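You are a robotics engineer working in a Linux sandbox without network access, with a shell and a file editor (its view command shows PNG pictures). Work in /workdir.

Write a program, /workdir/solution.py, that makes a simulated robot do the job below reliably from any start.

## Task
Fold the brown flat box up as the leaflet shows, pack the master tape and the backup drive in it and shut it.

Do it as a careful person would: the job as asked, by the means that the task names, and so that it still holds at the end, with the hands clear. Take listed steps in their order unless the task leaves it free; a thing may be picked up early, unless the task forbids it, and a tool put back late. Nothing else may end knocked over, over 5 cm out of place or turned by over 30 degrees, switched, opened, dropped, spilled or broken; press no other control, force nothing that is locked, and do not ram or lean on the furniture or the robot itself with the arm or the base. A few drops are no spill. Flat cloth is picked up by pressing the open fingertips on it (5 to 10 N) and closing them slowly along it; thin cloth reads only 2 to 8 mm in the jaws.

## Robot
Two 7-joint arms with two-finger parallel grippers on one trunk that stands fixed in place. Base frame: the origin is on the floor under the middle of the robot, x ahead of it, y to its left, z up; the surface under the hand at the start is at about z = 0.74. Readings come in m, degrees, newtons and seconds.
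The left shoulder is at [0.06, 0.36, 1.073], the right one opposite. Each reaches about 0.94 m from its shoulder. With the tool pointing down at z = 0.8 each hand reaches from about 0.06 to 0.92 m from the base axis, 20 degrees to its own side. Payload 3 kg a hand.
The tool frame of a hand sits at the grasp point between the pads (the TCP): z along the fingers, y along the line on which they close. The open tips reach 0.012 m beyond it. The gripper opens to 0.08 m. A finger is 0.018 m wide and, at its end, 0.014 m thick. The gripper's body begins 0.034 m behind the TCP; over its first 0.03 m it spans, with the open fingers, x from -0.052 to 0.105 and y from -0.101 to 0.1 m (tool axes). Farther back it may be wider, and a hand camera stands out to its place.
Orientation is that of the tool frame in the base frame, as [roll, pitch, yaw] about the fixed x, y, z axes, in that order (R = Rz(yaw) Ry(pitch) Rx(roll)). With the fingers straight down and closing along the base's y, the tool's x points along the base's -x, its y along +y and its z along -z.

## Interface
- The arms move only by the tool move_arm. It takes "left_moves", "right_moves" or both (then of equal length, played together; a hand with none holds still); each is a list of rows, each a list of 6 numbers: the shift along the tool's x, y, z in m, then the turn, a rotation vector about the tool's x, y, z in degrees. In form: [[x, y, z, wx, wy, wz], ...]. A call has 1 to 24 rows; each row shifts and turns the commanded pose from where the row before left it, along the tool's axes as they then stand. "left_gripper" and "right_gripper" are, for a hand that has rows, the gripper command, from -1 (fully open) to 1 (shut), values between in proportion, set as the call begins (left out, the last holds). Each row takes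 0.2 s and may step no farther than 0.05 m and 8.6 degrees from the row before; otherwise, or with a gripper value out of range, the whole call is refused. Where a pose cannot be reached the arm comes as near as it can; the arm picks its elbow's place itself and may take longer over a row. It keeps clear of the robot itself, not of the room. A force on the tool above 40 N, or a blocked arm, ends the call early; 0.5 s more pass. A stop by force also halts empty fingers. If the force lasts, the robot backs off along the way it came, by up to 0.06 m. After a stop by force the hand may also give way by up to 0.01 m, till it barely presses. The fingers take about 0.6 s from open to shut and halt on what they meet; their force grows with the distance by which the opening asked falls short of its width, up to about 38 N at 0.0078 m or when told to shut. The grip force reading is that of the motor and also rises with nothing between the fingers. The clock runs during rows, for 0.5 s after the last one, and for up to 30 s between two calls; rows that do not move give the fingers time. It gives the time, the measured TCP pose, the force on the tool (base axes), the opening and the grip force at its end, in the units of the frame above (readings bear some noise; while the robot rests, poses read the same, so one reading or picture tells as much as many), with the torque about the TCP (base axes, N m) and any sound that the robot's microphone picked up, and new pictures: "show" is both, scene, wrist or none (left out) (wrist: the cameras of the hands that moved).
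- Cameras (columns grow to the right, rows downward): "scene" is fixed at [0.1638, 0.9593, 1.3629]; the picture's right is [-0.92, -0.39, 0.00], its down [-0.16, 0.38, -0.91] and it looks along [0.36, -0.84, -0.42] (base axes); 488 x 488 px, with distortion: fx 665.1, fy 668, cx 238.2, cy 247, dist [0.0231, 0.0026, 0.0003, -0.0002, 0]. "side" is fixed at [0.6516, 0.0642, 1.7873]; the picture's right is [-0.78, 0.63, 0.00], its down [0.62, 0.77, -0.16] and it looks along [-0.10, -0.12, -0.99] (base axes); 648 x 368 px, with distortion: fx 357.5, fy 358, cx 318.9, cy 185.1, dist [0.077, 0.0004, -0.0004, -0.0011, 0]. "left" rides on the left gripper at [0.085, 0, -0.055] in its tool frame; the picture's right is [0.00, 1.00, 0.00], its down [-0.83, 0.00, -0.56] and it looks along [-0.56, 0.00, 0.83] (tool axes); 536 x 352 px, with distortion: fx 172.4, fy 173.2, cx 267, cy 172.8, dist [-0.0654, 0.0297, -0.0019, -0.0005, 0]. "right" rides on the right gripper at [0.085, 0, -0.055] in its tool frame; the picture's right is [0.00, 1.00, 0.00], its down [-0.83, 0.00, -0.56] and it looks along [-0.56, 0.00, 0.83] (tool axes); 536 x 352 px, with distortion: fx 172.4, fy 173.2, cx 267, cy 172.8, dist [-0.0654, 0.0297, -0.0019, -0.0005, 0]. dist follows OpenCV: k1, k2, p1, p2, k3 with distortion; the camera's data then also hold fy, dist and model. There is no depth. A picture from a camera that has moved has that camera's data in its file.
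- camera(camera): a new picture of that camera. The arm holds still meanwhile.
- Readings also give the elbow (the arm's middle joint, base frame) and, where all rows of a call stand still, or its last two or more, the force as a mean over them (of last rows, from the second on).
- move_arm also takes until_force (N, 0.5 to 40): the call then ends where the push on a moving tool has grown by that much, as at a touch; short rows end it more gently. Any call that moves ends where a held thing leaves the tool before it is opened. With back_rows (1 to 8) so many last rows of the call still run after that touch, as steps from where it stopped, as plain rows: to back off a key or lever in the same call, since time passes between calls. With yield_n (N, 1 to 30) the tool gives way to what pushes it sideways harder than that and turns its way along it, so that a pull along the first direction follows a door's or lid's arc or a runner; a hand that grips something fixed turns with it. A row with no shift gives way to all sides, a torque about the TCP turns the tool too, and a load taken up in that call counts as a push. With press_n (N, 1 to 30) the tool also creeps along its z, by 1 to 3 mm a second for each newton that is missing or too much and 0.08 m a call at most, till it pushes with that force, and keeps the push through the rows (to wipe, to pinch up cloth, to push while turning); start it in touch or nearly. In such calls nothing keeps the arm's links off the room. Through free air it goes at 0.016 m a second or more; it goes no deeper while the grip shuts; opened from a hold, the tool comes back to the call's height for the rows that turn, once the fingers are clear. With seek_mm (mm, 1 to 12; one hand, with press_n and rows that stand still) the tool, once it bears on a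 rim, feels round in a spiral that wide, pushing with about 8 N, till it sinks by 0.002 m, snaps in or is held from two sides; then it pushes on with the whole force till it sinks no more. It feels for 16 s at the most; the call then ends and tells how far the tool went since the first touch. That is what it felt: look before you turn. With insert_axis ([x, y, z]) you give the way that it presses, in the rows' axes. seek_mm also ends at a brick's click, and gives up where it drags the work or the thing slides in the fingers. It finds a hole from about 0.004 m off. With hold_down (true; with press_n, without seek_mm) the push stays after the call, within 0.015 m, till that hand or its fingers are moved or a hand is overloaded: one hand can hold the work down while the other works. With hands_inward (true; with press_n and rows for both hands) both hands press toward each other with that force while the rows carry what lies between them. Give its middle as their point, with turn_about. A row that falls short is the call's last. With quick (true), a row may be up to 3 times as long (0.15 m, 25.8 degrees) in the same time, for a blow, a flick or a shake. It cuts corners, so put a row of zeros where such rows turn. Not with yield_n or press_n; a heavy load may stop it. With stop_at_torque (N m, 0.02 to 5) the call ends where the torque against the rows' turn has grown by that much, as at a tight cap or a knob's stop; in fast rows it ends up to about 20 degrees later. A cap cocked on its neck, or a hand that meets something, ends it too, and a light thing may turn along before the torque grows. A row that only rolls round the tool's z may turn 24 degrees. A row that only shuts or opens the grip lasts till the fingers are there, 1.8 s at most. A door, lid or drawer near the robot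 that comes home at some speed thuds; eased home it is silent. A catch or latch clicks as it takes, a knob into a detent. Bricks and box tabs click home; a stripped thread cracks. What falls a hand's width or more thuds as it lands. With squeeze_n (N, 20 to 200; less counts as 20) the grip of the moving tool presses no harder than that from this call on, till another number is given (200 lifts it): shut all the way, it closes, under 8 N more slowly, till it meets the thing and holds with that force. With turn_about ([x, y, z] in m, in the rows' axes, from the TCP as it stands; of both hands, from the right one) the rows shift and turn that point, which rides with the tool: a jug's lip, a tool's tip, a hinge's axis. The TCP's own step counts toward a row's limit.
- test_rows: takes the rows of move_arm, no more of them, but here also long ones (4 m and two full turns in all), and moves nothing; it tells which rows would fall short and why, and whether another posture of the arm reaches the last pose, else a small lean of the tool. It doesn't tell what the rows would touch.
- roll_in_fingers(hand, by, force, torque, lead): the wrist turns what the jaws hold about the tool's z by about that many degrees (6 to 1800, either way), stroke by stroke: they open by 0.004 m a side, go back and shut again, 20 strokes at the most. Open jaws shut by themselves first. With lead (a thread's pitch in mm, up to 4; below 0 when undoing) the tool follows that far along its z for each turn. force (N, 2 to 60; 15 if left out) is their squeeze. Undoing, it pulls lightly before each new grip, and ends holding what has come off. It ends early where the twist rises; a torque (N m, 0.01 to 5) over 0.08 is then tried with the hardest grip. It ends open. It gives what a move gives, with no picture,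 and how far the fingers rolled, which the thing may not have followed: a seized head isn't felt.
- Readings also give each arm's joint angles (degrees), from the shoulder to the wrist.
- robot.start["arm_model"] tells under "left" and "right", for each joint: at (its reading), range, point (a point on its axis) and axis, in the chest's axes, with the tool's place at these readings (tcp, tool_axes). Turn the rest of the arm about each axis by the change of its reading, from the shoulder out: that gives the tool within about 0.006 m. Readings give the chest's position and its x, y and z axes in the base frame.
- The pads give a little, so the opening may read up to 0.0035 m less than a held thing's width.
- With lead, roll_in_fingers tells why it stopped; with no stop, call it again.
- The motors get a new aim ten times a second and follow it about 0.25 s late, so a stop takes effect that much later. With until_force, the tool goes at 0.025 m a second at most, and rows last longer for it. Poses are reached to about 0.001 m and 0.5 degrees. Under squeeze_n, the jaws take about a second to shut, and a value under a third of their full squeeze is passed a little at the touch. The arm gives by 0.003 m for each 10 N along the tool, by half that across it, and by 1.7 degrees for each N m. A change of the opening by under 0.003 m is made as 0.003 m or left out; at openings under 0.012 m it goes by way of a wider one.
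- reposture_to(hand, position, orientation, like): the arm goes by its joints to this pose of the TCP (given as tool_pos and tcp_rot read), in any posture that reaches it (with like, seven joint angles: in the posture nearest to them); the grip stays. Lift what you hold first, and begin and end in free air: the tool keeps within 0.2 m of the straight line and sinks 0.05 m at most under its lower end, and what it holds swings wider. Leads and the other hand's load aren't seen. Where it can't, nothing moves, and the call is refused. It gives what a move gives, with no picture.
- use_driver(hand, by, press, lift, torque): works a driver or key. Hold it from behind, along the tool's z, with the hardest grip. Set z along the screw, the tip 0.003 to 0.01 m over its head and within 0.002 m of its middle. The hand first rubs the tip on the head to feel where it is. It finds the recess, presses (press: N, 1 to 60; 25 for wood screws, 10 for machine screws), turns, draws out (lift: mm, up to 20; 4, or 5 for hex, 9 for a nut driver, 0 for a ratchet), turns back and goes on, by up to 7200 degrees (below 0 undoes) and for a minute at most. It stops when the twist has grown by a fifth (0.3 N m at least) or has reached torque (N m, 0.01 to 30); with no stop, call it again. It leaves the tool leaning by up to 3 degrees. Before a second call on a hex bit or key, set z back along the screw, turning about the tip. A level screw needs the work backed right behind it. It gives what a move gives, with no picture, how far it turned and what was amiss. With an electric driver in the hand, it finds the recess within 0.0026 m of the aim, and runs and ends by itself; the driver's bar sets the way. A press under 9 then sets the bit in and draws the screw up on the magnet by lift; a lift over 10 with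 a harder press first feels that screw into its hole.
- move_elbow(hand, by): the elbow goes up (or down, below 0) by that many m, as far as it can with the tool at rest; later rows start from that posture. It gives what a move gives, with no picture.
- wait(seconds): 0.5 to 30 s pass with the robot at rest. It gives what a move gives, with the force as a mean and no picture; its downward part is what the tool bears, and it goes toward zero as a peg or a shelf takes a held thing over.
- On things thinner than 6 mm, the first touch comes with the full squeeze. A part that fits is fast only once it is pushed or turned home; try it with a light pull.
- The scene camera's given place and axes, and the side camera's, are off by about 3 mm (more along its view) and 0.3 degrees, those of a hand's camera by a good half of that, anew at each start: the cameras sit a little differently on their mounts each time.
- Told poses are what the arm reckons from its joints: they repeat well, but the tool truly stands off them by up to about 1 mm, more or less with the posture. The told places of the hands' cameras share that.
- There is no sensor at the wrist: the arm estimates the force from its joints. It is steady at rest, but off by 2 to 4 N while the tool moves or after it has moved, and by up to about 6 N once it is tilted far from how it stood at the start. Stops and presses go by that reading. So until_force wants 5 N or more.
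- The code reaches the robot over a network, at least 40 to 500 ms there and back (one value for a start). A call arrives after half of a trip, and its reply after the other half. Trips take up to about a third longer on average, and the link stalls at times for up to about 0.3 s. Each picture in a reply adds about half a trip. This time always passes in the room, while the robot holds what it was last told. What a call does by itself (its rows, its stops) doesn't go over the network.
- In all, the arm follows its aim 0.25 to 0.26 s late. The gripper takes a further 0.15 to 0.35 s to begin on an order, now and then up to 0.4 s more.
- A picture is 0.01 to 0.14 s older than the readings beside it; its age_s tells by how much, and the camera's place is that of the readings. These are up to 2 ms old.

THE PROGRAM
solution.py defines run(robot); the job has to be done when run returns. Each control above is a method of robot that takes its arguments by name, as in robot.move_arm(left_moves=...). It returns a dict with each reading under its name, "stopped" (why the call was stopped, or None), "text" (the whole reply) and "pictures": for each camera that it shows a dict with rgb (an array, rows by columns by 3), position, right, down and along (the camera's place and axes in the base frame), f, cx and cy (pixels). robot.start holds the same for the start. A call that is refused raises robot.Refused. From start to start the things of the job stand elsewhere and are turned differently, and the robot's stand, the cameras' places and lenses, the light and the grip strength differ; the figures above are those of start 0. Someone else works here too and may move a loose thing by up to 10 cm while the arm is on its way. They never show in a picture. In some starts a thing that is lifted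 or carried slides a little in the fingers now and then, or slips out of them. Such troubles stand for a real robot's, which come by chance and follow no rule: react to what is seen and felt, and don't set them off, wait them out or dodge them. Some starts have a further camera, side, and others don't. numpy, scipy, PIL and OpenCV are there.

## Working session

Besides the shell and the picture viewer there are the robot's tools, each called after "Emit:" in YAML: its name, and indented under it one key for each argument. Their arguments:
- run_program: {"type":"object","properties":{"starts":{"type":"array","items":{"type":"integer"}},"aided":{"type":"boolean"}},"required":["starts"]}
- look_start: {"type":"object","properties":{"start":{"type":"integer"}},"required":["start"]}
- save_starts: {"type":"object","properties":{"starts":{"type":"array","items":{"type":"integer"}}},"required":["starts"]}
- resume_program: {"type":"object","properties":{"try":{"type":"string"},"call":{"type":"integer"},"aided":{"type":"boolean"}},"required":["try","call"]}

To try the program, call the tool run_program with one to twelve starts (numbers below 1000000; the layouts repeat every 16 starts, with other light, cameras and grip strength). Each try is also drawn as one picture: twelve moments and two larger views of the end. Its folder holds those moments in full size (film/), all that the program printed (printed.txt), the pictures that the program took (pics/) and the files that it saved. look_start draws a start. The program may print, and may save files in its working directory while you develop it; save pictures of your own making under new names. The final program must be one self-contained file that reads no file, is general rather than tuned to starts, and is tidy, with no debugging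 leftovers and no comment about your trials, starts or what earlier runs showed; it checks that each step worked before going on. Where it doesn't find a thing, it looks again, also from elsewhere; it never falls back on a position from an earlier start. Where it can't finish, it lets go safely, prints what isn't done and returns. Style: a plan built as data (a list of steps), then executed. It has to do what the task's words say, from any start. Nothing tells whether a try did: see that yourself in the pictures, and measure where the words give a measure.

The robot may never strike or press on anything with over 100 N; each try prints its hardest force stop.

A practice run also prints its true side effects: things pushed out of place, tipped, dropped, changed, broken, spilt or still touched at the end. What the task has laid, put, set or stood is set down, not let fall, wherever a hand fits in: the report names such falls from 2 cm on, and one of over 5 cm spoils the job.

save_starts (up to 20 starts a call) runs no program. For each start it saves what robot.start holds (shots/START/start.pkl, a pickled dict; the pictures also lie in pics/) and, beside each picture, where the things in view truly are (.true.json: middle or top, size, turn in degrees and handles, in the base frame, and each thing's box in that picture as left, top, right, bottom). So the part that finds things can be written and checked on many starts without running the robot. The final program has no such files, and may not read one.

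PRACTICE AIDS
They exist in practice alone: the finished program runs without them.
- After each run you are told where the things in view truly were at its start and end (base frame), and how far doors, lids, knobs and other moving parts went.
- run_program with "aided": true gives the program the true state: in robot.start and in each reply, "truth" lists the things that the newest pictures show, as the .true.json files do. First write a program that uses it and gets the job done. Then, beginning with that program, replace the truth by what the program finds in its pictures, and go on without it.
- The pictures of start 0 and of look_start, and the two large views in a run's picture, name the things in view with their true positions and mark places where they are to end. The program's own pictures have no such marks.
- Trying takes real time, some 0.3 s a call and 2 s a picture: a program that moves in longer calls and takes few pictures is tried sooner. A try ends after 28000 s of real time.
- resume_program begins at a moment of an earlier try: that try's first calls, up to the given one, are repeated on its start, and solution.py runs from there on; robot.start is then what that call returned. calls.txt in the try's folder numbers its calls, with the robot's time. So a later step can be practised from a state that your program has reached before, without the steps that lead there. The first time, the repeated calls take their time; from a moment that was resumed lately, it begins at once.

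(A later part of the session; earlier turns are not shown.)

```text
truly, parts that move: brown flat box right side turns from 90 (shut) to 0 (open) degrees: 0 at the start, -0.1 to 161.7 on the way, 89.8 at the end; brown flat box right front ear turns from 90 (shut) to 0 (open) degrees: -0 at the start, -78.8 to 162 on the way, 89.5 at the end; brown flat box right back ear turns from 90 (shut) to 0 (open) degrees: 0 at the start, -78.9 to 161.8 on the way, 89.5 at the end; brown flat box front wall turns from 90 (shut) to 0 (open) degrees: -0 at the start, -0.3 to 90.7 on the way, 89.4 at the end; brown flat box wall top turns from 90 (shut) to 0 (open) degrees: -0 at the start, -0 to 85.1 on the way, 82 at the end; brown flat box inner wall turns from 90 (shut) to 0 (open) degrees: 0 at the start, 0 to 154.5 on the way, 96.9 at the end; brown flat box back wall turns from 90 (shut) to 0 (open) degrees: -0 at the start, -0.6 to 90.6 on the way, 89.4 at the end; brown flat box right lid wing turns from 90 (shut) to 0 (open) degrees: 0 at the start, -0.1 to 172 on the way, 95.4 at the end
  the master tape slipped out
the box is done

start 47: the program ran to its end; ended at 1075 s after 530 calls; force stops 0; side effects: none; picture: runs/106_start47/film.png
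truly, at the start (base frame, m): brown flat box middle [0.522, -0.026, 0.741], turned -107.0 degrees; master tape middle [0.433, 0.243, 0.748], turned -119.0 degrees; brown flat box inside top [0.524, -0.027, 0.743], turned -107.0 degrees; backup drive middle [0.608, 0.199, 0.749], turned 93.0 degrees; green strip knob middle [0.578, 0.38, 0.749], turned -45.0 degrees; white strip knob middle [0.578, 0.328, 0.749], turned -65.0 degrees; red key cap middle [0.518, 0.38, 0.747], turned -78.0 degrees; orange fader cap middle [0.518, 0.328, 0.748], turned -105.0 degrees; brown strip knob middle [0.458, 0.38, 0.749], turned -125.0 degrees; yellow key cap middle [0.578, 0.276, 0.747], turned -78.0 degrees; brown strip knob middle [0.518, 0.276, 0.749], turned -80.0 degrees; purple strip knob middle [0.458, 0.328, 0.749], turned -110.0 degrees; brown flat box right back ear middle [0.584, -0.158, 0.741], turned to 0.0 degrees (shut 90.0, open 0.0); brown flat box right lid wing middle [0.679, -0.178, 0.741], turned to 0.0 degrees (shut 90.0, open 0.0); brown flat box back wall middle [0.616, -0.055, 0.741], turned to -0.0 degrees (shut 90.0, open 0.0); brown flat box lid middle [0.705, -0.083, 0.741], turned to 0.0 degrees (shut 90.0, open 0.0)
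truly, at the end (base frame, m): brown flat box middle [0.506, -0.001, 0.741], turned -60.0 degrees; master tape middle [0.481, 0.033, 0.751], turned 30.0 degrees; brown flat box inside top [0.508, 0.0, 0.743], turned -60.0 degrees; backup drive middle [0.519, -0.03, 0.752], turned 29.0 degrees; brown strip knob middle [0.458, 0.38, 0.749], turned -125.0 degrees; purple strip knob middle [0.458, 0.328, 0.749], turned -110.0 degrees; red key cap middle [0.518, 0.38, 0.747], turned -78.0 degrees; orange fader cap middle [0.518, 0.328, 0.748], turned -105.0 degrees; brown strip knob middle [0.518, 0.276, 0.749], turned -80.0 degrees; green strip knob middle [0.578, 0.38, 0.749], turned -45.0 degrees; white strip knob middle [0.578, 0.328, 0.749], turned -65.0 degrees; leaflet middle [0.699, -0.467, 0.873], turned -98.0 degrees; channel strip plinth middle [0.513, 0.64, 0.782], turned -90.0 degrees; yellow key cap middle [0.578, 0.276, 0.747], turned -78.0 degrees
truly, parts that move: brown flat box right back ear turns from 90 (shut) to 0 (open) degrees: 0 at the start, -78.8 to 159.2 on the way, 89.4 at the end; brown flat box right lid wing turns from 90 (shut) to 0 (open) degrees: 0 at the start, -0.1 to 172 on the way, 95.5 at the end; brown flat box back wall turns from 90 (shut) to 0 (open) degrees: -0 at the start, -0.7 to 90.6 on the way, 88.5 at the end; brown flat box lid turns from 90 (shut) to 0 (open) degrees: 0 at the start, -0.2 to 91.7 on the way, 91.7 at the end; brown flat box right side turns from 90 (shut) to 0 (open) degrees: 0 at the start, -0.1 to 161.9 on the way, 90.2 at the end; brown flat box lid flap turns from 90 (shut) to 0 (open) degrees: 0 at the start, 0 to 116.6 on the way, 88.1 at the end; brown flat box left front ear turns from 90 (shut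) to 0 (open) degrees: -0 at the start, -78.9 to 159.8 on the way, 89.5 at the end; brown flat box left lid wing turns from 90 (shut) to 0 (open) degrees: 0 at the start, -0.1 to 172 on the way, 90.4 at the end
the box is done
```

```bash
cd /workdir; cat > S <<'E'
#!/bin/bash
# S: troubles in the newest run
W=${W:-125} ./L | awk '/^==/{print; next} /## [a-z].*\[/ && !/## (the|a finger|not)/{t=$0; sub(/ \[.*/,"",t)} /see /{s=$0} /STOP/{x=$0; sub(/: the force on the tool passed its limit at/,"",x); sub(/\(the readings.*/,"",x); print "  " t " | " x; q=1; next} /NOT OK/{if(!q) print "  " t " | NOT OK " s; q=0; next} /## (the|a finger|not)/ && !/hand stopped/{print "  " t " | " $0; q=1} /TXT|REFUSED|ELBOW|Trace|Error/{print "  " $0}'
E
chmod +x S; ./S
```

```text
== runs/106_start32
  26 ## move the backup drive out of the way | 35 ## the backup drive is not in the jaws [66s]
  48 ## move the backup drive out of the way | 58 STOP in row 5 (left hand): the held thing left the tool; the commanded pose is now the measured one
  48 ## move the backup drive out of the way | 59 ## the backup drive slipped out [109s]
  127 ## fold up the left side | 145 STOP in row 3 (right hand) 40 N 
  346 ## lock the inner wall in its slots | NOT OK 398 see box 1 [535 7 -92] q0.85 err [0.5 0.4 0.2] FW 50/50 WT 93/57 IW 95/46 
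  398 ## lock the inner wall in its slots | NOT OK 451 see box 1 [488 6 -92] q0.90 err [0.3 1.3 0.2] FW 57/51 WT 17/57 IW 91/50 
  451 ## lock the inner wall in its slots | NOT OK 516 see box 1 [473 18 -87] q0.81 err [0.4 0 0 ] FW 51/51 WT 90/56 IW 95/54 
  516 ## lock the inner wall in its slots | NOT OK 585 see box 1 [475 16 -88] q0.85 err [-0.3 0.4 0.4] FW 55/51 WT 34/56 IW 93/60 
  585 ## lock the inner wall in its slots | 652 ## the right jaws are held up [1267s]
  653 REFUSED reposture_to was refused: it found no way there; nothing moved
  585 ## lock the inner wall in its slots | 654 STOP in row 12 (right hand): the arm was blocked (forearm on something outside); the commanded pose is now the measured o
  654 ELBOW -614.1999999999999
  585 ## lock the inner wall in its slots | 655 STOP in row 2 (right hand): the arm was blocked (forearm on something outside); the commanded pose is now the measured on
  655 ELBOW -615.1
  657 REFUSED reposture_to was refused: it found no way there; nothing moved
  658 ELBOW -616.1999999999999
  659 REFUSED reposture_to was refused: it found no way there; nothing moved
  660 ELBOW -577.0
  676 REFUSED reposture_to was refused: it found no way there; nothing moved
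  674 ## lock the inner wall in its slots | 697 ## not found: box [1364s]
  717 REFUSED reposture_to was refused: it found no way there; nothing moved
  715 ## lock the inner wall in its slots | 738 ## not found: box [1458s]
  758 REFUSED reposture_to was refused: it found no way there; nothing moved
  756 ## lock the inner wall in its slots | 779 ## not found: box [1555s]
  756 ## lock the inner wall in its slots | 795 STOP (right hand): the held thing left the tool; the commanded pose is now the measured one
  756 ## lock the inner wall in its slots | 797 ## not done: lock the inner wall in its slots [1604s]
== runs/106_start36
  44 ## feel the table with the right hand | 81 ## the box does not stay where it is [179s]
  87 ## feel the table with the right hand | 123 ## the box does not stay where it is [280s]
  129 ## feel the table with the right hand | 165 ## the box does not stay where it is [381s]
  171 ## feel the table with the right hand | 207 ## the box does not stay where it is [482s]
  213 ## feel the table with the right hand | 249 ## the box does not stay where it is [583s]
  255 ## feel the table with the right hand | 291 ## the box does not stay where it is [683s]
  297 ## feel the table with the right hand | 333 ## the box does not stay where it is [784s]
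  339 ## feel the table with the right hand | 375 ## the box does not stay where it is [884s]
  339 ## feel the table with the right hand | 383 ## not done: feel the table with the right hand [912s]
== runs/106_start37
  25 ## move the backup drive out of the way | 30 ## a finger came down on something beside the backup drive [51s]
  387 ## fold up the left wing | 402 STOP in row 6 (left hand) 40 N 
  421 ## fold up the left wing | NOT OK 451 see box 1 [515 2 -60] q0.88 err [0.7 -1.1 -0.4] LW 139/95 
  584 ## shut the lid | 627 ## the box is done [1214s]
== runs/106_start38
  495 ## shut the lid | 525 ## the box is done [1027s]
== runs/106_start39
  488 ## pack the master tape | 501 STOP in row 5 (left hand): the held thing left the tool; the commanded pose is now the measured one
  488 ## pack the master tape | 502 ## the master tape slipped out [940s]
  557 ## shut the lid | 600 ## the box is done [1136s]
== runs/106_start40
  46 ## feel the table with the right hand | 56 STOP in row 5 (right hand) 40 N 
  79 ## calibrate the cameras | 89 STOP in row 12 (right hand) 40 N 
  560 ## shut the lid | NOT OK 588 see box 1 [509 -50 -55] q0.83 err [1.5 -2.4 -0 ] BW 50/50 LID 46/46 LW 101/90 WT 89/80 IW 91/99 
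  588 ## shut the lid | 614 ## the box is done [1200s]
== runs/106_start42
  528 REFUSED reposture_to was refused: it found no way there; nothing moved
  544 ## shut the lid | 589 ## the box is done [1177s]
== runs/106_start43
  557 ## shut the lid | 587 ## the box is done [1111s]
== runs/106_start44
  450 ## pack the master tape | 460 ## a finger came down on something beside the master tape [898s]
  504 REFUSED reposture_to was refused: it found no way there; nothing moved
  497 ## pack the backup drive | 512 STOP in row 22 (left hand): the held thing left the tool; the commanded pose is now the measured one
  497 ## pack the backup drive | 513 ## the backup drive slipped out [992s]
  542 ## shut the lid | 585 ## the box is done [1136s]
== runs/106_start45
  10 ## move the master tape out of the way | 20 STOP in row 6 (left hand): the held thing left the tool; the commanded pose is now the measured one
  10 ## move the master tape out of the way | 21 ## the master tape slipped out [41s]
  196 ## turn in the left front ear | NOT OK 216 see box 1 [569 -43 -85] q0.93 err [-1.4 0.3 -0.2] LFE 52/52 
  520 ## shut the lid | NOT OK 561 see box 1 [530 -71 -50] q0.81 err [-0.3 0.5 0 ] BW 50/50 LID 47/46 
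  561 ## shut the lid | 587 ## the box is done [1253s]
== runs/106_start47
  506 REFUSED reposture_to was refused: it found no way there; nothing moved
  507 TXT left hand out of reach, approached as far as the arm can: row 13 (row 13: the arm is stretched; short by 0.006 m and 
  508 TXT left hand out of reach, approached as far as the arm can: row 1 (row 1: the arm is stretched; short by 0.005 m and 1.
  498 ## shut the lid | 530 ## the box is done [1075s]
```

```bash
cd /workdir; ls; wc -l src/*.py; cat S; cat L
```

```text
L
S
__pycache__
dev
pics
rooms
runs
shots
solution.py
src
start0
tmp
  233 src/1_geo.py
  202 src/2_see.py
  145 src/3_room.py
  200 src/4_arm.py
  300 src/5_job.py
  514 src/6_act.py
   85 src/7_plan.py
  119 src/dev.py
    9 src/mk.py
   15 src/tr.py
    9 src/tr2.py
    5 src/x.py
   13 src/y.py
 1849 total
#!/bin/bash
# S: troubles in the newest run
W=${W:-125} ./L | awk '/^==/{print; next} /## [a-z].*\[/ && !/## (the|a finger|not)/{t=$0; sub(/ \[.*/,"",t)} /see /{s=$0} /STOP/{x=$0; sub(/: the force on the tool passed its limit at/,"",x); sub(/\(the readings.*/,"",x); print "  " t " | " x; q=1; next} /NOT OK/{if(!q) print "  " t " | NOT OK " s; q=0; next} /## (the|a finger|not)/ && !/hand stopped/{print "  " t " | " $0; q=1} /TXT|REFUSED|ELBOW|Trace|Error/{print "  " $0}'
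#!/bin/bash
# L [from-call] : newest log(s)
r=$(ls runs | tail -1 | cut -c1-3); for d in runs/${R:-$r}_start${S:-*}; do echo "== $d"; awk -v a=${1:-0} '$1+0>=a || $1 !~ /^[0-9]+$/' $d/log.txt | sed 's/  */ /g; s/\[ /[/g; s/\. / /g; s/\.\]/]/g' | cut -c1-${W:-170} | grep -E "${G:-.}"; done
```

```bash
cd /workdir/src; cat 1_geo.py 2_see.py
```

```text
"""Fold a flat mailer box, pack a master tape and a backup drive in it and shut it.

Lengths are in mm, angles in degrees, forces in N. Places are in the robot's axes, with heights counted
from the table. The box's frame has its origin under the middle of the base, x across the box and y
towards the lid.
"""
import itertools
import math
from collections import Counter, namedtuple
from contextlib import suppress

import cv2
import numpy as np
from scipy.optimize import least_squares
from scipy.spatial.transform import Rotation


class Trouble(Exception):
    """A move or a look did not go as planned."""


class Slipped(Trouble):
    """What the jaws held has left them."""


# ---------------------------------------------------------------------------------------- geometry

UP = np.array([0.0, 0.0, 1.0])
TIP = (0, 0, 12)      # tool frame: the middle of the finger ends
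TOE = (-9, 0, 12)     # their edge on the far side from the camera
HEEL = (9, 0, 12)     # their edge on the camera's side


def vec(*values):
    return np.array(values, float)


def sin(angle):
    return np.sin(np.radians(angle))


def cos(angle):
    return np.cos(np.radians(angle))


def heading(angle):
    return vec(cos(angle), sin(angle), 0)


def wrap(angle):
    return (angle + 180) % 360 - 180


def unit(v):
    return v / np.maximum(np.linalg.norm(v, axis=-1, keepdims=True), 1e-9)


def rotation(rotvec):
    return Rotation.from_rotvec(rotvec, degrees=True).as_matrix()


def tool_axes(facing, lean=(0, 0)):
    """Fingers down, the camera on the side `facing`, the wrist leaning towards +x and +y by `lean`."""
    return rotation([-lean[1], lean[0], 0]) @ rotation(UP * facing) @ np.diag([1.0, -1, -1])


def tool_angles(axes, middle):
    """The inverse of tool_axes, as [facing, lean x, lean y], with facing within 180 of `middle`."""
    up = -axes[:, 2]
    lean = unit(up[:2]) * math.degrees(math.atan2(math.hypot(up[0], up[1]), up[2]))
    x = rotation([lean[1], -lean[0], 0]) @ axes[:, 0]
    return vec(middle + wrap(math.degrees(math.atan2(x[1], x[0])) - middle), *lean)


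Pose = namedtuple('Pose', 'p axes')


def stance(point, facing, lean=(0, 0), at=TIP):
    """The pose of the tool that puts its point `at` on `point`."""
    axes = tool_axes(facing, lean[:2])
    return Pose(vec(*point) - axes @ at, axes)


def raised(pose, z):
    return Pose(vec(pose.p[0], pose.p[1], z), pose.axes)


class Frame:
    """A place on the table. Called with a pose in its own axes, it gives that pose in the robot's."""

    def __init__(self, x, y, yaw, z=0):
        self.origin, self.axes = vec(x, y, z), rotation(UP * yaw)

    def __call__(self, pose):
        return Pose(self.origin + self.axes @ pose.p, self.axes @ pose.axes)

    def local(self, pose):
        return Pose(self.axes.T @ (pose.p - self.origin), self.axes.T @ pose.axes)


# ------------------------------------------------------------------------------------------ things

# A panel leaves its parent in the direction `out`, at a crease that lies `hinge` from the origin in
# that direction. Its outline is convex and is given as it lies in the flat blank.
Panel = namedtuple('Panel', 'parent out hinge outline')


def both_sides(*half):
    return list(half) + [(-x, y) for x, y in reversed(half)]


def box_panels():
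    panels = {
        'base': Panel(None, 0, 0, both_sides((86.5, -76.5), (86.5, 76.5))),
        'front wall': Panel('base', -90, 76.5, both_sides((86, -119), (86, -76.5))),
        'wall top': Panel('front wall', -90, 119, both_sides((83, -126), (83, -119))),
        'inner wall': Panel('wall top', -90, 126, both_sides((80.5, -167.5), (82.5, -126))),
        'back wall': Panel('base', 90, 76.5, both_sides((86, 76.5), (86, 119.5))),
        'lid': Panel('back wall', 90, 119.5, both_sides((82.3, 119.5), (82.3, 262.5))),
        'flap': Panel('lid', 90, 262.5, both_sides((77, 262.5), (66, 296.5))),
    }
    side = [(86.5, -73), (129.5, -73), (129.5, 73), (86.5, 73)]
    front_ear = [(89, -73), (89, -128), (117, -128), (127, -109), (127, -73)]
    back_ear = [(89, 73), (127, 73), (127, 103), (118, 122), (89, 122)]
    wing = [(82.3, 123), (92, 127), (100, 135), (116, 161), (116, 245), (82.3, 257)]
    for name, sign, out in (('left', -1, 180), ('right', 1, 0)):
        panels[f'{name} side'] = Panel('base', out, 86.5, np.multiply(side, (sign, 1)))
        panels[f'{name} front ear'] = Panel(f'{name} side', -90, 73, np.multiply(front_ear, (sign, 1)))
        panels[f'{name} back ear'] = Panel(f'{name} side', 90, 73, np.multiply(back_ear, (sign, 1)))
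        panels[f'{name} wing'] = Panel('lid', out, 82.3, np.multiply(wing, (sign, 1)))
    return panels


PANELS = box_panels()

# Colours are log(red / green), log(blue / green) and log brightness, less those of the table.
TABLE, CARD = vec(0, 0, 0), vec(0.31, -0.165, 0.05)
ORANGE, BLUE, LABEL = vec(0.74, -0.45, -0.1), vec(0.02, 0.2, -0.3), vec(0.12, 0.1, 0.5)
SHADED_CARD, GREY = vec(0.45, -0.28, -0.7), vec(0.15, 0.03, -0.3)
COLOURS = np.array([TABLE, CARD, SHADED_CARD, ORANGE, BLUE, LABEL, GREY])

Goods = namedtuple('Goods', 'length width height colour')
GOODS = {'master tape': Goods(80, 56, 17, BLUE), 'backup drive': Goods(100, 50, 18, ORANGE)}


class Thing:
    """A tree of flat panels. Its state is a dict of x, y, yaw, z and the angle of each crease."""

    def __init__(self, name, panels, thickness, colour, shows):
        self.name, self.panels, self.thickness, self.colour = name, panels, thickness, colour
        self.shows = vec(*shows)  # how much each of COLOURS speaks for this thing
        self.names = list(panels)
        self.state = dict.fromkeys(['x', 'y', 'yaw', 'z'] + self.names[1:], 0.0)
        self.corners, faces, samples = [], [], []
        for index, panel in enumerate(panels.values()):
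            ring = np.c_[panel.outline, np.zeros(len(panel.outline))]
            self.corners.append(np.r_[ring, ring + UP * thickness])
            planes = [(*UP, thickness), (*-UP, 0)]
            for a, b in zip(ring, np.roll(ring, -1, 0)):
                normal = unit(np.cross(b - a, UP))
                normal *= np.sign(normal @ (a - ring.mean(0)))
                planes.append((*normal, normal @ a))
                count = max(1, round(np.linalg.norm(b - a) / 6))
                samples += [(index, *(a + (b - a) * (i + 0.5) / count + UP * z), *unit(b - a))
                            for i in range(count) for z in (0, thickness)]
            faces.append(planes + planes[:1] * (8 - len(planes)))
        self.faces, samples = np.array(faces), np.array(samples)
        self.owner, self.points, self.tangents = samples[:, 0].astype(int), samples[:, 1:4], samples[:, 4:]

    @property
    def place(self):
        return vec(self.state['x'], self.state['y'], self.state['yaw'])

    @property
    def frame(self):
        return Frame(*self.place, self.state['z'])

    def placed(self, state):
        """The axes and the shift that take each panel from the flat blank to where it is."""
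        frame = Frame(state['x'], state['y'], state['yaw'], state['z'])
        moves = [(frame.axes, frame.origin)]
        for name in self.names[1:]:
            panel = self.panels[name]
            axes, shift = moves[self.names.index(panel.parent)]
            fold = rotation(heading(panel.out - 90) * state[name])
            hinge = heading(panel.out) * panel.hinge + UP * self.thickness / 2
            moves.append((axes @ fold, shift + axes @ (hinge - fold @ hinge)))
        return np.array([m[0] for m in moves]), np.array([m[1] for m in moves])

    def rim(self, state, which=slice(None)):
        """Points along the edges of the panels, and the direction of the edge at each."""
        axes, shifts = (a[self.owner[which]] for a in self.placed(state))
        return (np.einsum('nij,nj->ni', axes, self.points[which]) + shifts,
                np.einsum('nij,nj->ni', axes, self.tangents[which]))

    def hulls(self, state):
        return [corners @ axes.T + shift for corners, axes, shift in zip(self.corners, *self.placed(state))]

    def hanging_on(self, creases):
        """For each panel, whether one of these creases moves it."""
        moved = set(creases)
        for name, panel in self.panels.items():
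            if panel.parent in moved:
                moved.add(name)
        return np.array([name in moved for name in self.names])

    def cast(self, state, eye, rays, ground):
        """How far each ray gets, and the colour that it should show."""
        axes, shifts = self.placed(state)
        normals = np.einsum('pij,pfj->pfi', axes, self.faces[..., :3])
        gaps = self.faces[..., 3] + np.einsum('pfi,pi->pf', normals, shifts - eye)
        slopes = (rays @ normals.reshape(-1, 3).T + 1e-12).reshape(len(rays), *gaps.shape)
        reach = gaps / slopes
        entries = np.where(slopes < 0, reach, -np.inf)
        depth = entries.max(2)
        depth[(depth < 0) | (depth > np.where(slopes > 0, reach, np.inf).min(2))] = np.inf
        ray, panel = np.arange(len(rays)), depth.argmin(1)
        face, depth = entries[ray, panel].argmax(1), depth[ray, panel]
        light = np.where(face < 2, 0.45 + 0.55 * np.clip(normals[panel, face, 2], 0, 1), 0.6)
        return depth, np.where(np.isfinite(depth)[:, None], self.colour + np.outer(np.log(light), UP), ground)


def new_box():
    return Thing('box', PANELS, 3, CARD, (0, 1, 1, 0.5, 0.3, 0.3, 0.2))


def new_goods(name):
    length, width, height, colour = GOODS[name]
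    top = Panel(None, 0, 0, both_sides((length / 2, -width / 2), (length / 2, width / 2)))
    shows = (0, 0, 0.3, 1, 0, 0.5, 0.3) if colour is ORANGE else (0, 0, 0, 0, 1, 0.8, 0.4)
    return Thing(name, {'body': top}, height, colour, shows)


# ------------------------------------------------------------------------------------------ seeing

CELL = 4  # the table is mapped in cells of this size, from this corner on
CORNER = vec(100, -1000)
GRID = np.stack(np.meshgrid(np.arange(100, 1150, CELL), np.arange(-1000, 800, CELL), indexing='ij'), -1)
CONTRAST = vec(2.5, 2.5, 0.8)  # hue counts for more than brightness, which shadows change


def grid_at(z):
    return np.dstack([GRID, np.full(GRID.shape[:2], z)])


def fill_hull(image, points, value=1):
    hull = cv2.convexHull(np.round(np.clip(points, -9999, 9999) * 16).astype(np.int32))
    cv2.fillConvexPoly(image, hull, value, shift=4)


class Lens:
    """What is learnt about a hand's camera: how it sits on its mount and how it shows the table."""

    def __init__(self):
        self.mount = np.zeros(6)  # a shift and a turn, in the camera's axes
        self.table_colour = None

    def colours(self, rgb):
        red, green, blue = np.log(cv2.GaussianBlur(rgb.astype(np.float32), (0, 0), 0.7) + 3).transpose(2, 0, 1)
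        image = np.dstack([red - green, blue - green, (red + green) / 2])
        if self.table_colour is None:
            pixels = image.reshape(-1, 3)
            greenness = -pixels[:, :2].sum(1)
            colour = np.median(pixels[greenness > np.percentile(greenness, 85)], 0)
            for _ in range(4):
                colour = np.median(pixels[np.linalg.norm(pixels[:, :2] - colour[:2], axis=1) < 0.08], 0)
            self.table_colour = colour
        return image - self.table_colour


class View:
    """One picture of a hand's camera. Pixels that show the hand itself are blanked."""

    def __init__(self, picture, lens, tool, opening):
        self.picture, self.lens, self.f = picture, lens, picture['f']
        self.image = lens.colours(np.asarray(picture['rgb']))
        hand = np.zeros(self.image.shape[:2], np.uint8)
        for side in (-1, 1):
            finger = [(x, side * (opening / 2 + y), z) for x in (-12, 12)
                      for y, z in ((-2, 14), (17, 14), (-2, -12), (42, -35), (8, -35))]
            fill_hull(hand, self.pixels(tool.p + finger @ tool.axes.T))
        hand[int(self.pixels(tool.p + tool.axes @ (22, 0, -33))[1]):] = 1
        smooth = cv2.GaussianBlur(self.image, (0, 0), 0.8)
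        self.kinds = np.linalg.norm(smooth[:, :, None, :2] - COLOURS[:, :2], axis=3).argmin(2)
        self.blank = hand > 0
        speck = abs(smooth[..., 2] - cv2.medianBlur(smooth[..., 2].copy(), 5)) > 0.06
        self.bare = (np.linalg.norm(smooth[..., :2], axis=2) < 0.09) & ~speck & ~self.blank
        self.image[self.blank] = np.nan

    def camera(self, mount=None):
        mount = self.lens.mount if mount is None else mount
        axes = np.array([self.picture[key] for key in ('right', 'down', 'along')]).T
        return self.picture['position'] + axes @ mount[:3], axes @ rotation(mount[3:])

    def pixels(self, points):
        eye, axes = self.camera()
        x, y, z = np.moveaxis((points - eye) @ axes, -1, 0)
        x, y = (np.clip(v / np.maximum(z, 1e-3), -9, 9) for v in (x, y))
        k1, k2, p1, p2, k3 = self.picture.get('dist', [0] * 5)
        r = x * x + y * y
        scale = 1 + r * (k1 + r * (k2 + r * k3))
        u = self.picture['cx'] + self.f * (x * scale + 2 * p1 * x * y + p2 * (r + 2 * x * x))
        v = self.picture['cy'] + self.picture.get('fy', self.f) * (y * scale + p1 * (r + 2 * y * y) + 2 * p2 * x * y)
        return np.where(((z > 0) & (r < 9))[..., None], np.stack([u, v], -1), -99).astype(np.float32)

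    def sample(self, image, points):
        return cv2.remap(image, self.pixels(points), None, cv2.INTER_LINEAR, borderValue=(np.nan,) * 4)

    def likeness(self, shows, points):
        """How much the picture speaks for a thing at each point, from 0 to 1; NaN where it isn't seen."""
        return self.sample(np.where(self.blank, np.nan, shows[self.kinds]).astype(np.float32), points)


# Edges that a view should show: which rim points, the ray to the edge that was found near each, the
# direction across it, how far off it lay in pixels, how strong it is and how much it counts.
Edges = namedtuple('Edges', 'which rays across offset strength weight')


def find_edges(thing, state, view, panels, window, ground):
    """Look for the edges of these panels within `window` pixels of where the state puts them."""
    which = np.flatnonzero(panels[thing.owner])
    points, tangents = thing.rim(state, which)
    eye, axes = view.camera()
    rays, distance = unit(points - eye), np.linalg.norm(points - eye, axis=1)
    across = unit(np.cross(tangents, rays))
    length = np.linalg.norm(view.pixels(points + 3 * tangents) - view.pixels(points - 3 * tangents), axis=1)
    near, before = thing.cast(state, eye, rays - across * 0.7 / view.f, ground)
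    far, after = thing.cast(state, eye, rays + across * 0.7 / view.f, ground)
    change = (after - before) * CONTRAST
    size = np.linalg.norm(change, axis=1)
    offsets = np.arange(-window - 1, window + 1.1, 0.5)
    profile = view.sample(view.image, eye + rays[:, None] + across[:, None] * offsets[:, None] / view.f)
    slope = np.einsum('nsk,nk->ns', profile[:, 4:] - profile[:, :-4], change * CONTRAST)
    slope, offsets = slope / np.maximum(size, 0.5)[:, None] ** 2, offsets[2:-2]
    shown = (size > 0.2) & (np.minimum(near, far) > distance - 4) & np.isfinite(slope[:, len(offsets) // 2])
    slope = np.nan_to_num(slope[shown])
    best = (slope * np.exp(-0.5 * (offsets / window) ** 2)).argmax(1)
    peak = np.maximum(slope, 1e-6) ** 3 * (abs(offsets - offsets[best, None]) < 1.6)
    offset = peak @ offsets / peak.sum(1)
    rays = rays[shown] + across[shown] * offset[:, None] / view.f
    across = unit(across[shown] - rays * (offset / view.f)[:, None])
    strength = np.clip(slope[np.arange(len(best)), best] / 0.4, 0, 1)
    weight = np.minimum(size / 0.6, 1) ** 2 * np.minimum(length / 5, 1)
    return Edges(which[shown], rays @ axes, across @ axes, offset, strength, weight[shown])


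def fit(thing, state, views, spread, panels, windows, ground=TABLE, lens=None):
    """Move the keys of `spread` (and the mount of `lens`) until the edges of `panels` match the views."""
    keys = list(spread)
    start = vec(*[state[key] for key in keys], *(lens.mount if lens else ()))
    sigma = vec(*spread.values(), *((2, 2, 2, 0.2, 0.2, 0.2) if lens else ()))
    least = vec(*[0 if key in PANELS and 'ear' not in key else -np.inf for key in keys], *[-np.inf] * 6 * bool(lens))
    values = start.copy()

    def misses(values, found):
        trial, mount = {**state, **dict(zip(keys, values))}, values[len(keys):] if lens else None
        out = []
        for view, edges in zip(views, found):
            eye, axes = view.camera(mount)
            rays = unit(thing.rim(trial, edges.which)[0] - eye) @ axes
            out.append((rays * edges.across).sum(1) * view.f)
        return np.concatenate(out)

    for window in windows:
        found = [find_edges(thing, state, view, panels, window, ground) for view in views]
        trust = np.concatenate([edges.weight * edges.strength ** 2 for edges in found])
        miss = misses(values, found)
        jacobian = np.array([misses(values + step, found) - miss for step in np.eye(len(values)) * 0.01]).T / 0.01
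        step = np.zeros(len(values))
        for scale in (window, window / 2, window / 4, max(window / 8, 0.5)):
            weight = 0.4 * trust / (1 + ((miss + jacobian @ step) / scale) ** 2)
            step = -np.linalg.solve((jacobian.T * weight) @ jacobian + np.diag(sigma ** -2),
                                    (jacobian.T * weight) @ miss + (values - start) / sigma ** 2)
        values = np.maximum(values + step, least)
        state = {**state, **dict(zip(keys, values))}
        if lens:
            lens.mount = values[len(keys):].copy()
    return state


def support(thing, state, views, panels, ground=TABLE):
    """How much edge the views bear out, and how much they should show."""
    found = [find_edges(thing, state, view, panels, 2, ground) for view in views]
    return vec(sum(edges.weight @ (edges.strength * np.exp(-(edges.offset / 2) ** 2)) for edges in found),
               sum(edges.weight.sum() for edges in found))


def search(thing, state, views, yaws, radius):
    """The state, within `radius` of the given one, whose silhouette best matches the views' colours."""
    half = int(max(np.linalg.norm(c[:, :2], axis=1).max() for c in thing.corners) / CELL) + 8
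    plane, here = state['z'] + thing.thickness, vec(state['x'], state['y'])
    maps = [np.nan_to_num(view.likeness(thing.shows, grid_at(plane)) - 0.4) for view in views]
    best, top = state, -np.inf
    for yaw in yaws:
        score, hulls = 0, thing.hulls({**state, 'yaw': yaw})
        for view, seen in zip(views, maps):
            eye, shape = view.camera()[0], np.zeros((2 * half + 1,) * 2, np.uint8)
            for hull in hulls:
                shadow = eye + (hull - eye) * ((eye[2] - plane) / np.maximum(eye[2] - hull[:, 2:], 20))
                fill_hull(shape, (shadow[:, 1::-1] - here[::-1]) / CELL + half)
            ring = cv2.dilate(shape, np.ones((7, 7), np.uint8)) - shape
            score = score + cv2.filter2D(seen, -1, shape / (shape.sum() + 1) - ring / (ring.sum() + 1))
        score[np.linalg.norm(GRID - here, axis=2) > radius] = -np.inf
        if score.max() > top:
            top, (x, y) = score.max(), GRID.reshape(-1, 2)[score.argmax()]
            best = {**state, 'x': x, 'y': y, 'yaw': yaw}
    return best


def recognise(thing, views, creases=None, radius=120, turn=24, ground=TABLE):
    """The state that the views show, and the share of its edges that they bear out.

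    `creases` gives the range of each crease whose angle is in doubt.
    """
    creases, state = creases or {}, thing.state
    loose = thing.hanging_on(creases)
    everything = np.ones_like(loose)
    place = {'x': 10, 'y': 10, 'yaw': 5}

    def best(states, panels):
        return max(states, key=lambda s: support(thing, s, views, panels, ground) @ (1, -0.3))

    starts = [state, search(thing, state, views, state['yaw'] + np.arange(-turn, turn + 1, 6), radius)]
    state = best([fit(thing, s, views, place, ~loose, (10, 6, 3, 2), ground) for s in starts], ~loose)
    if creases:
        bent = {name: 5 for name in thing.names[1:] if abs(state[name]) > 5}
        angles = {**{name: 8 for name in bent if loose[thing.names.index(name)]}, **dict.fromkeys(creases, 20)}
        tries = itertools.product(*[np.linspace(a, b, 2 + int((b - a) / 14)) for a, b in creases.values()])
        state = best([fit(thing, {**state, **dict(zip(creases, t))}, views, angles, loose, (7, 4, 2), ground)
                      for t in tries], everything)
        state = fit(thing, state, views, {**place, **bent, **angles}, everything, (4, 3, 2), ground)
    borne_out, expected = support(thing, state, views, everything, ground)
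    return state, borne_out / max(expected, 12 + len(thing.points) / 60)
```

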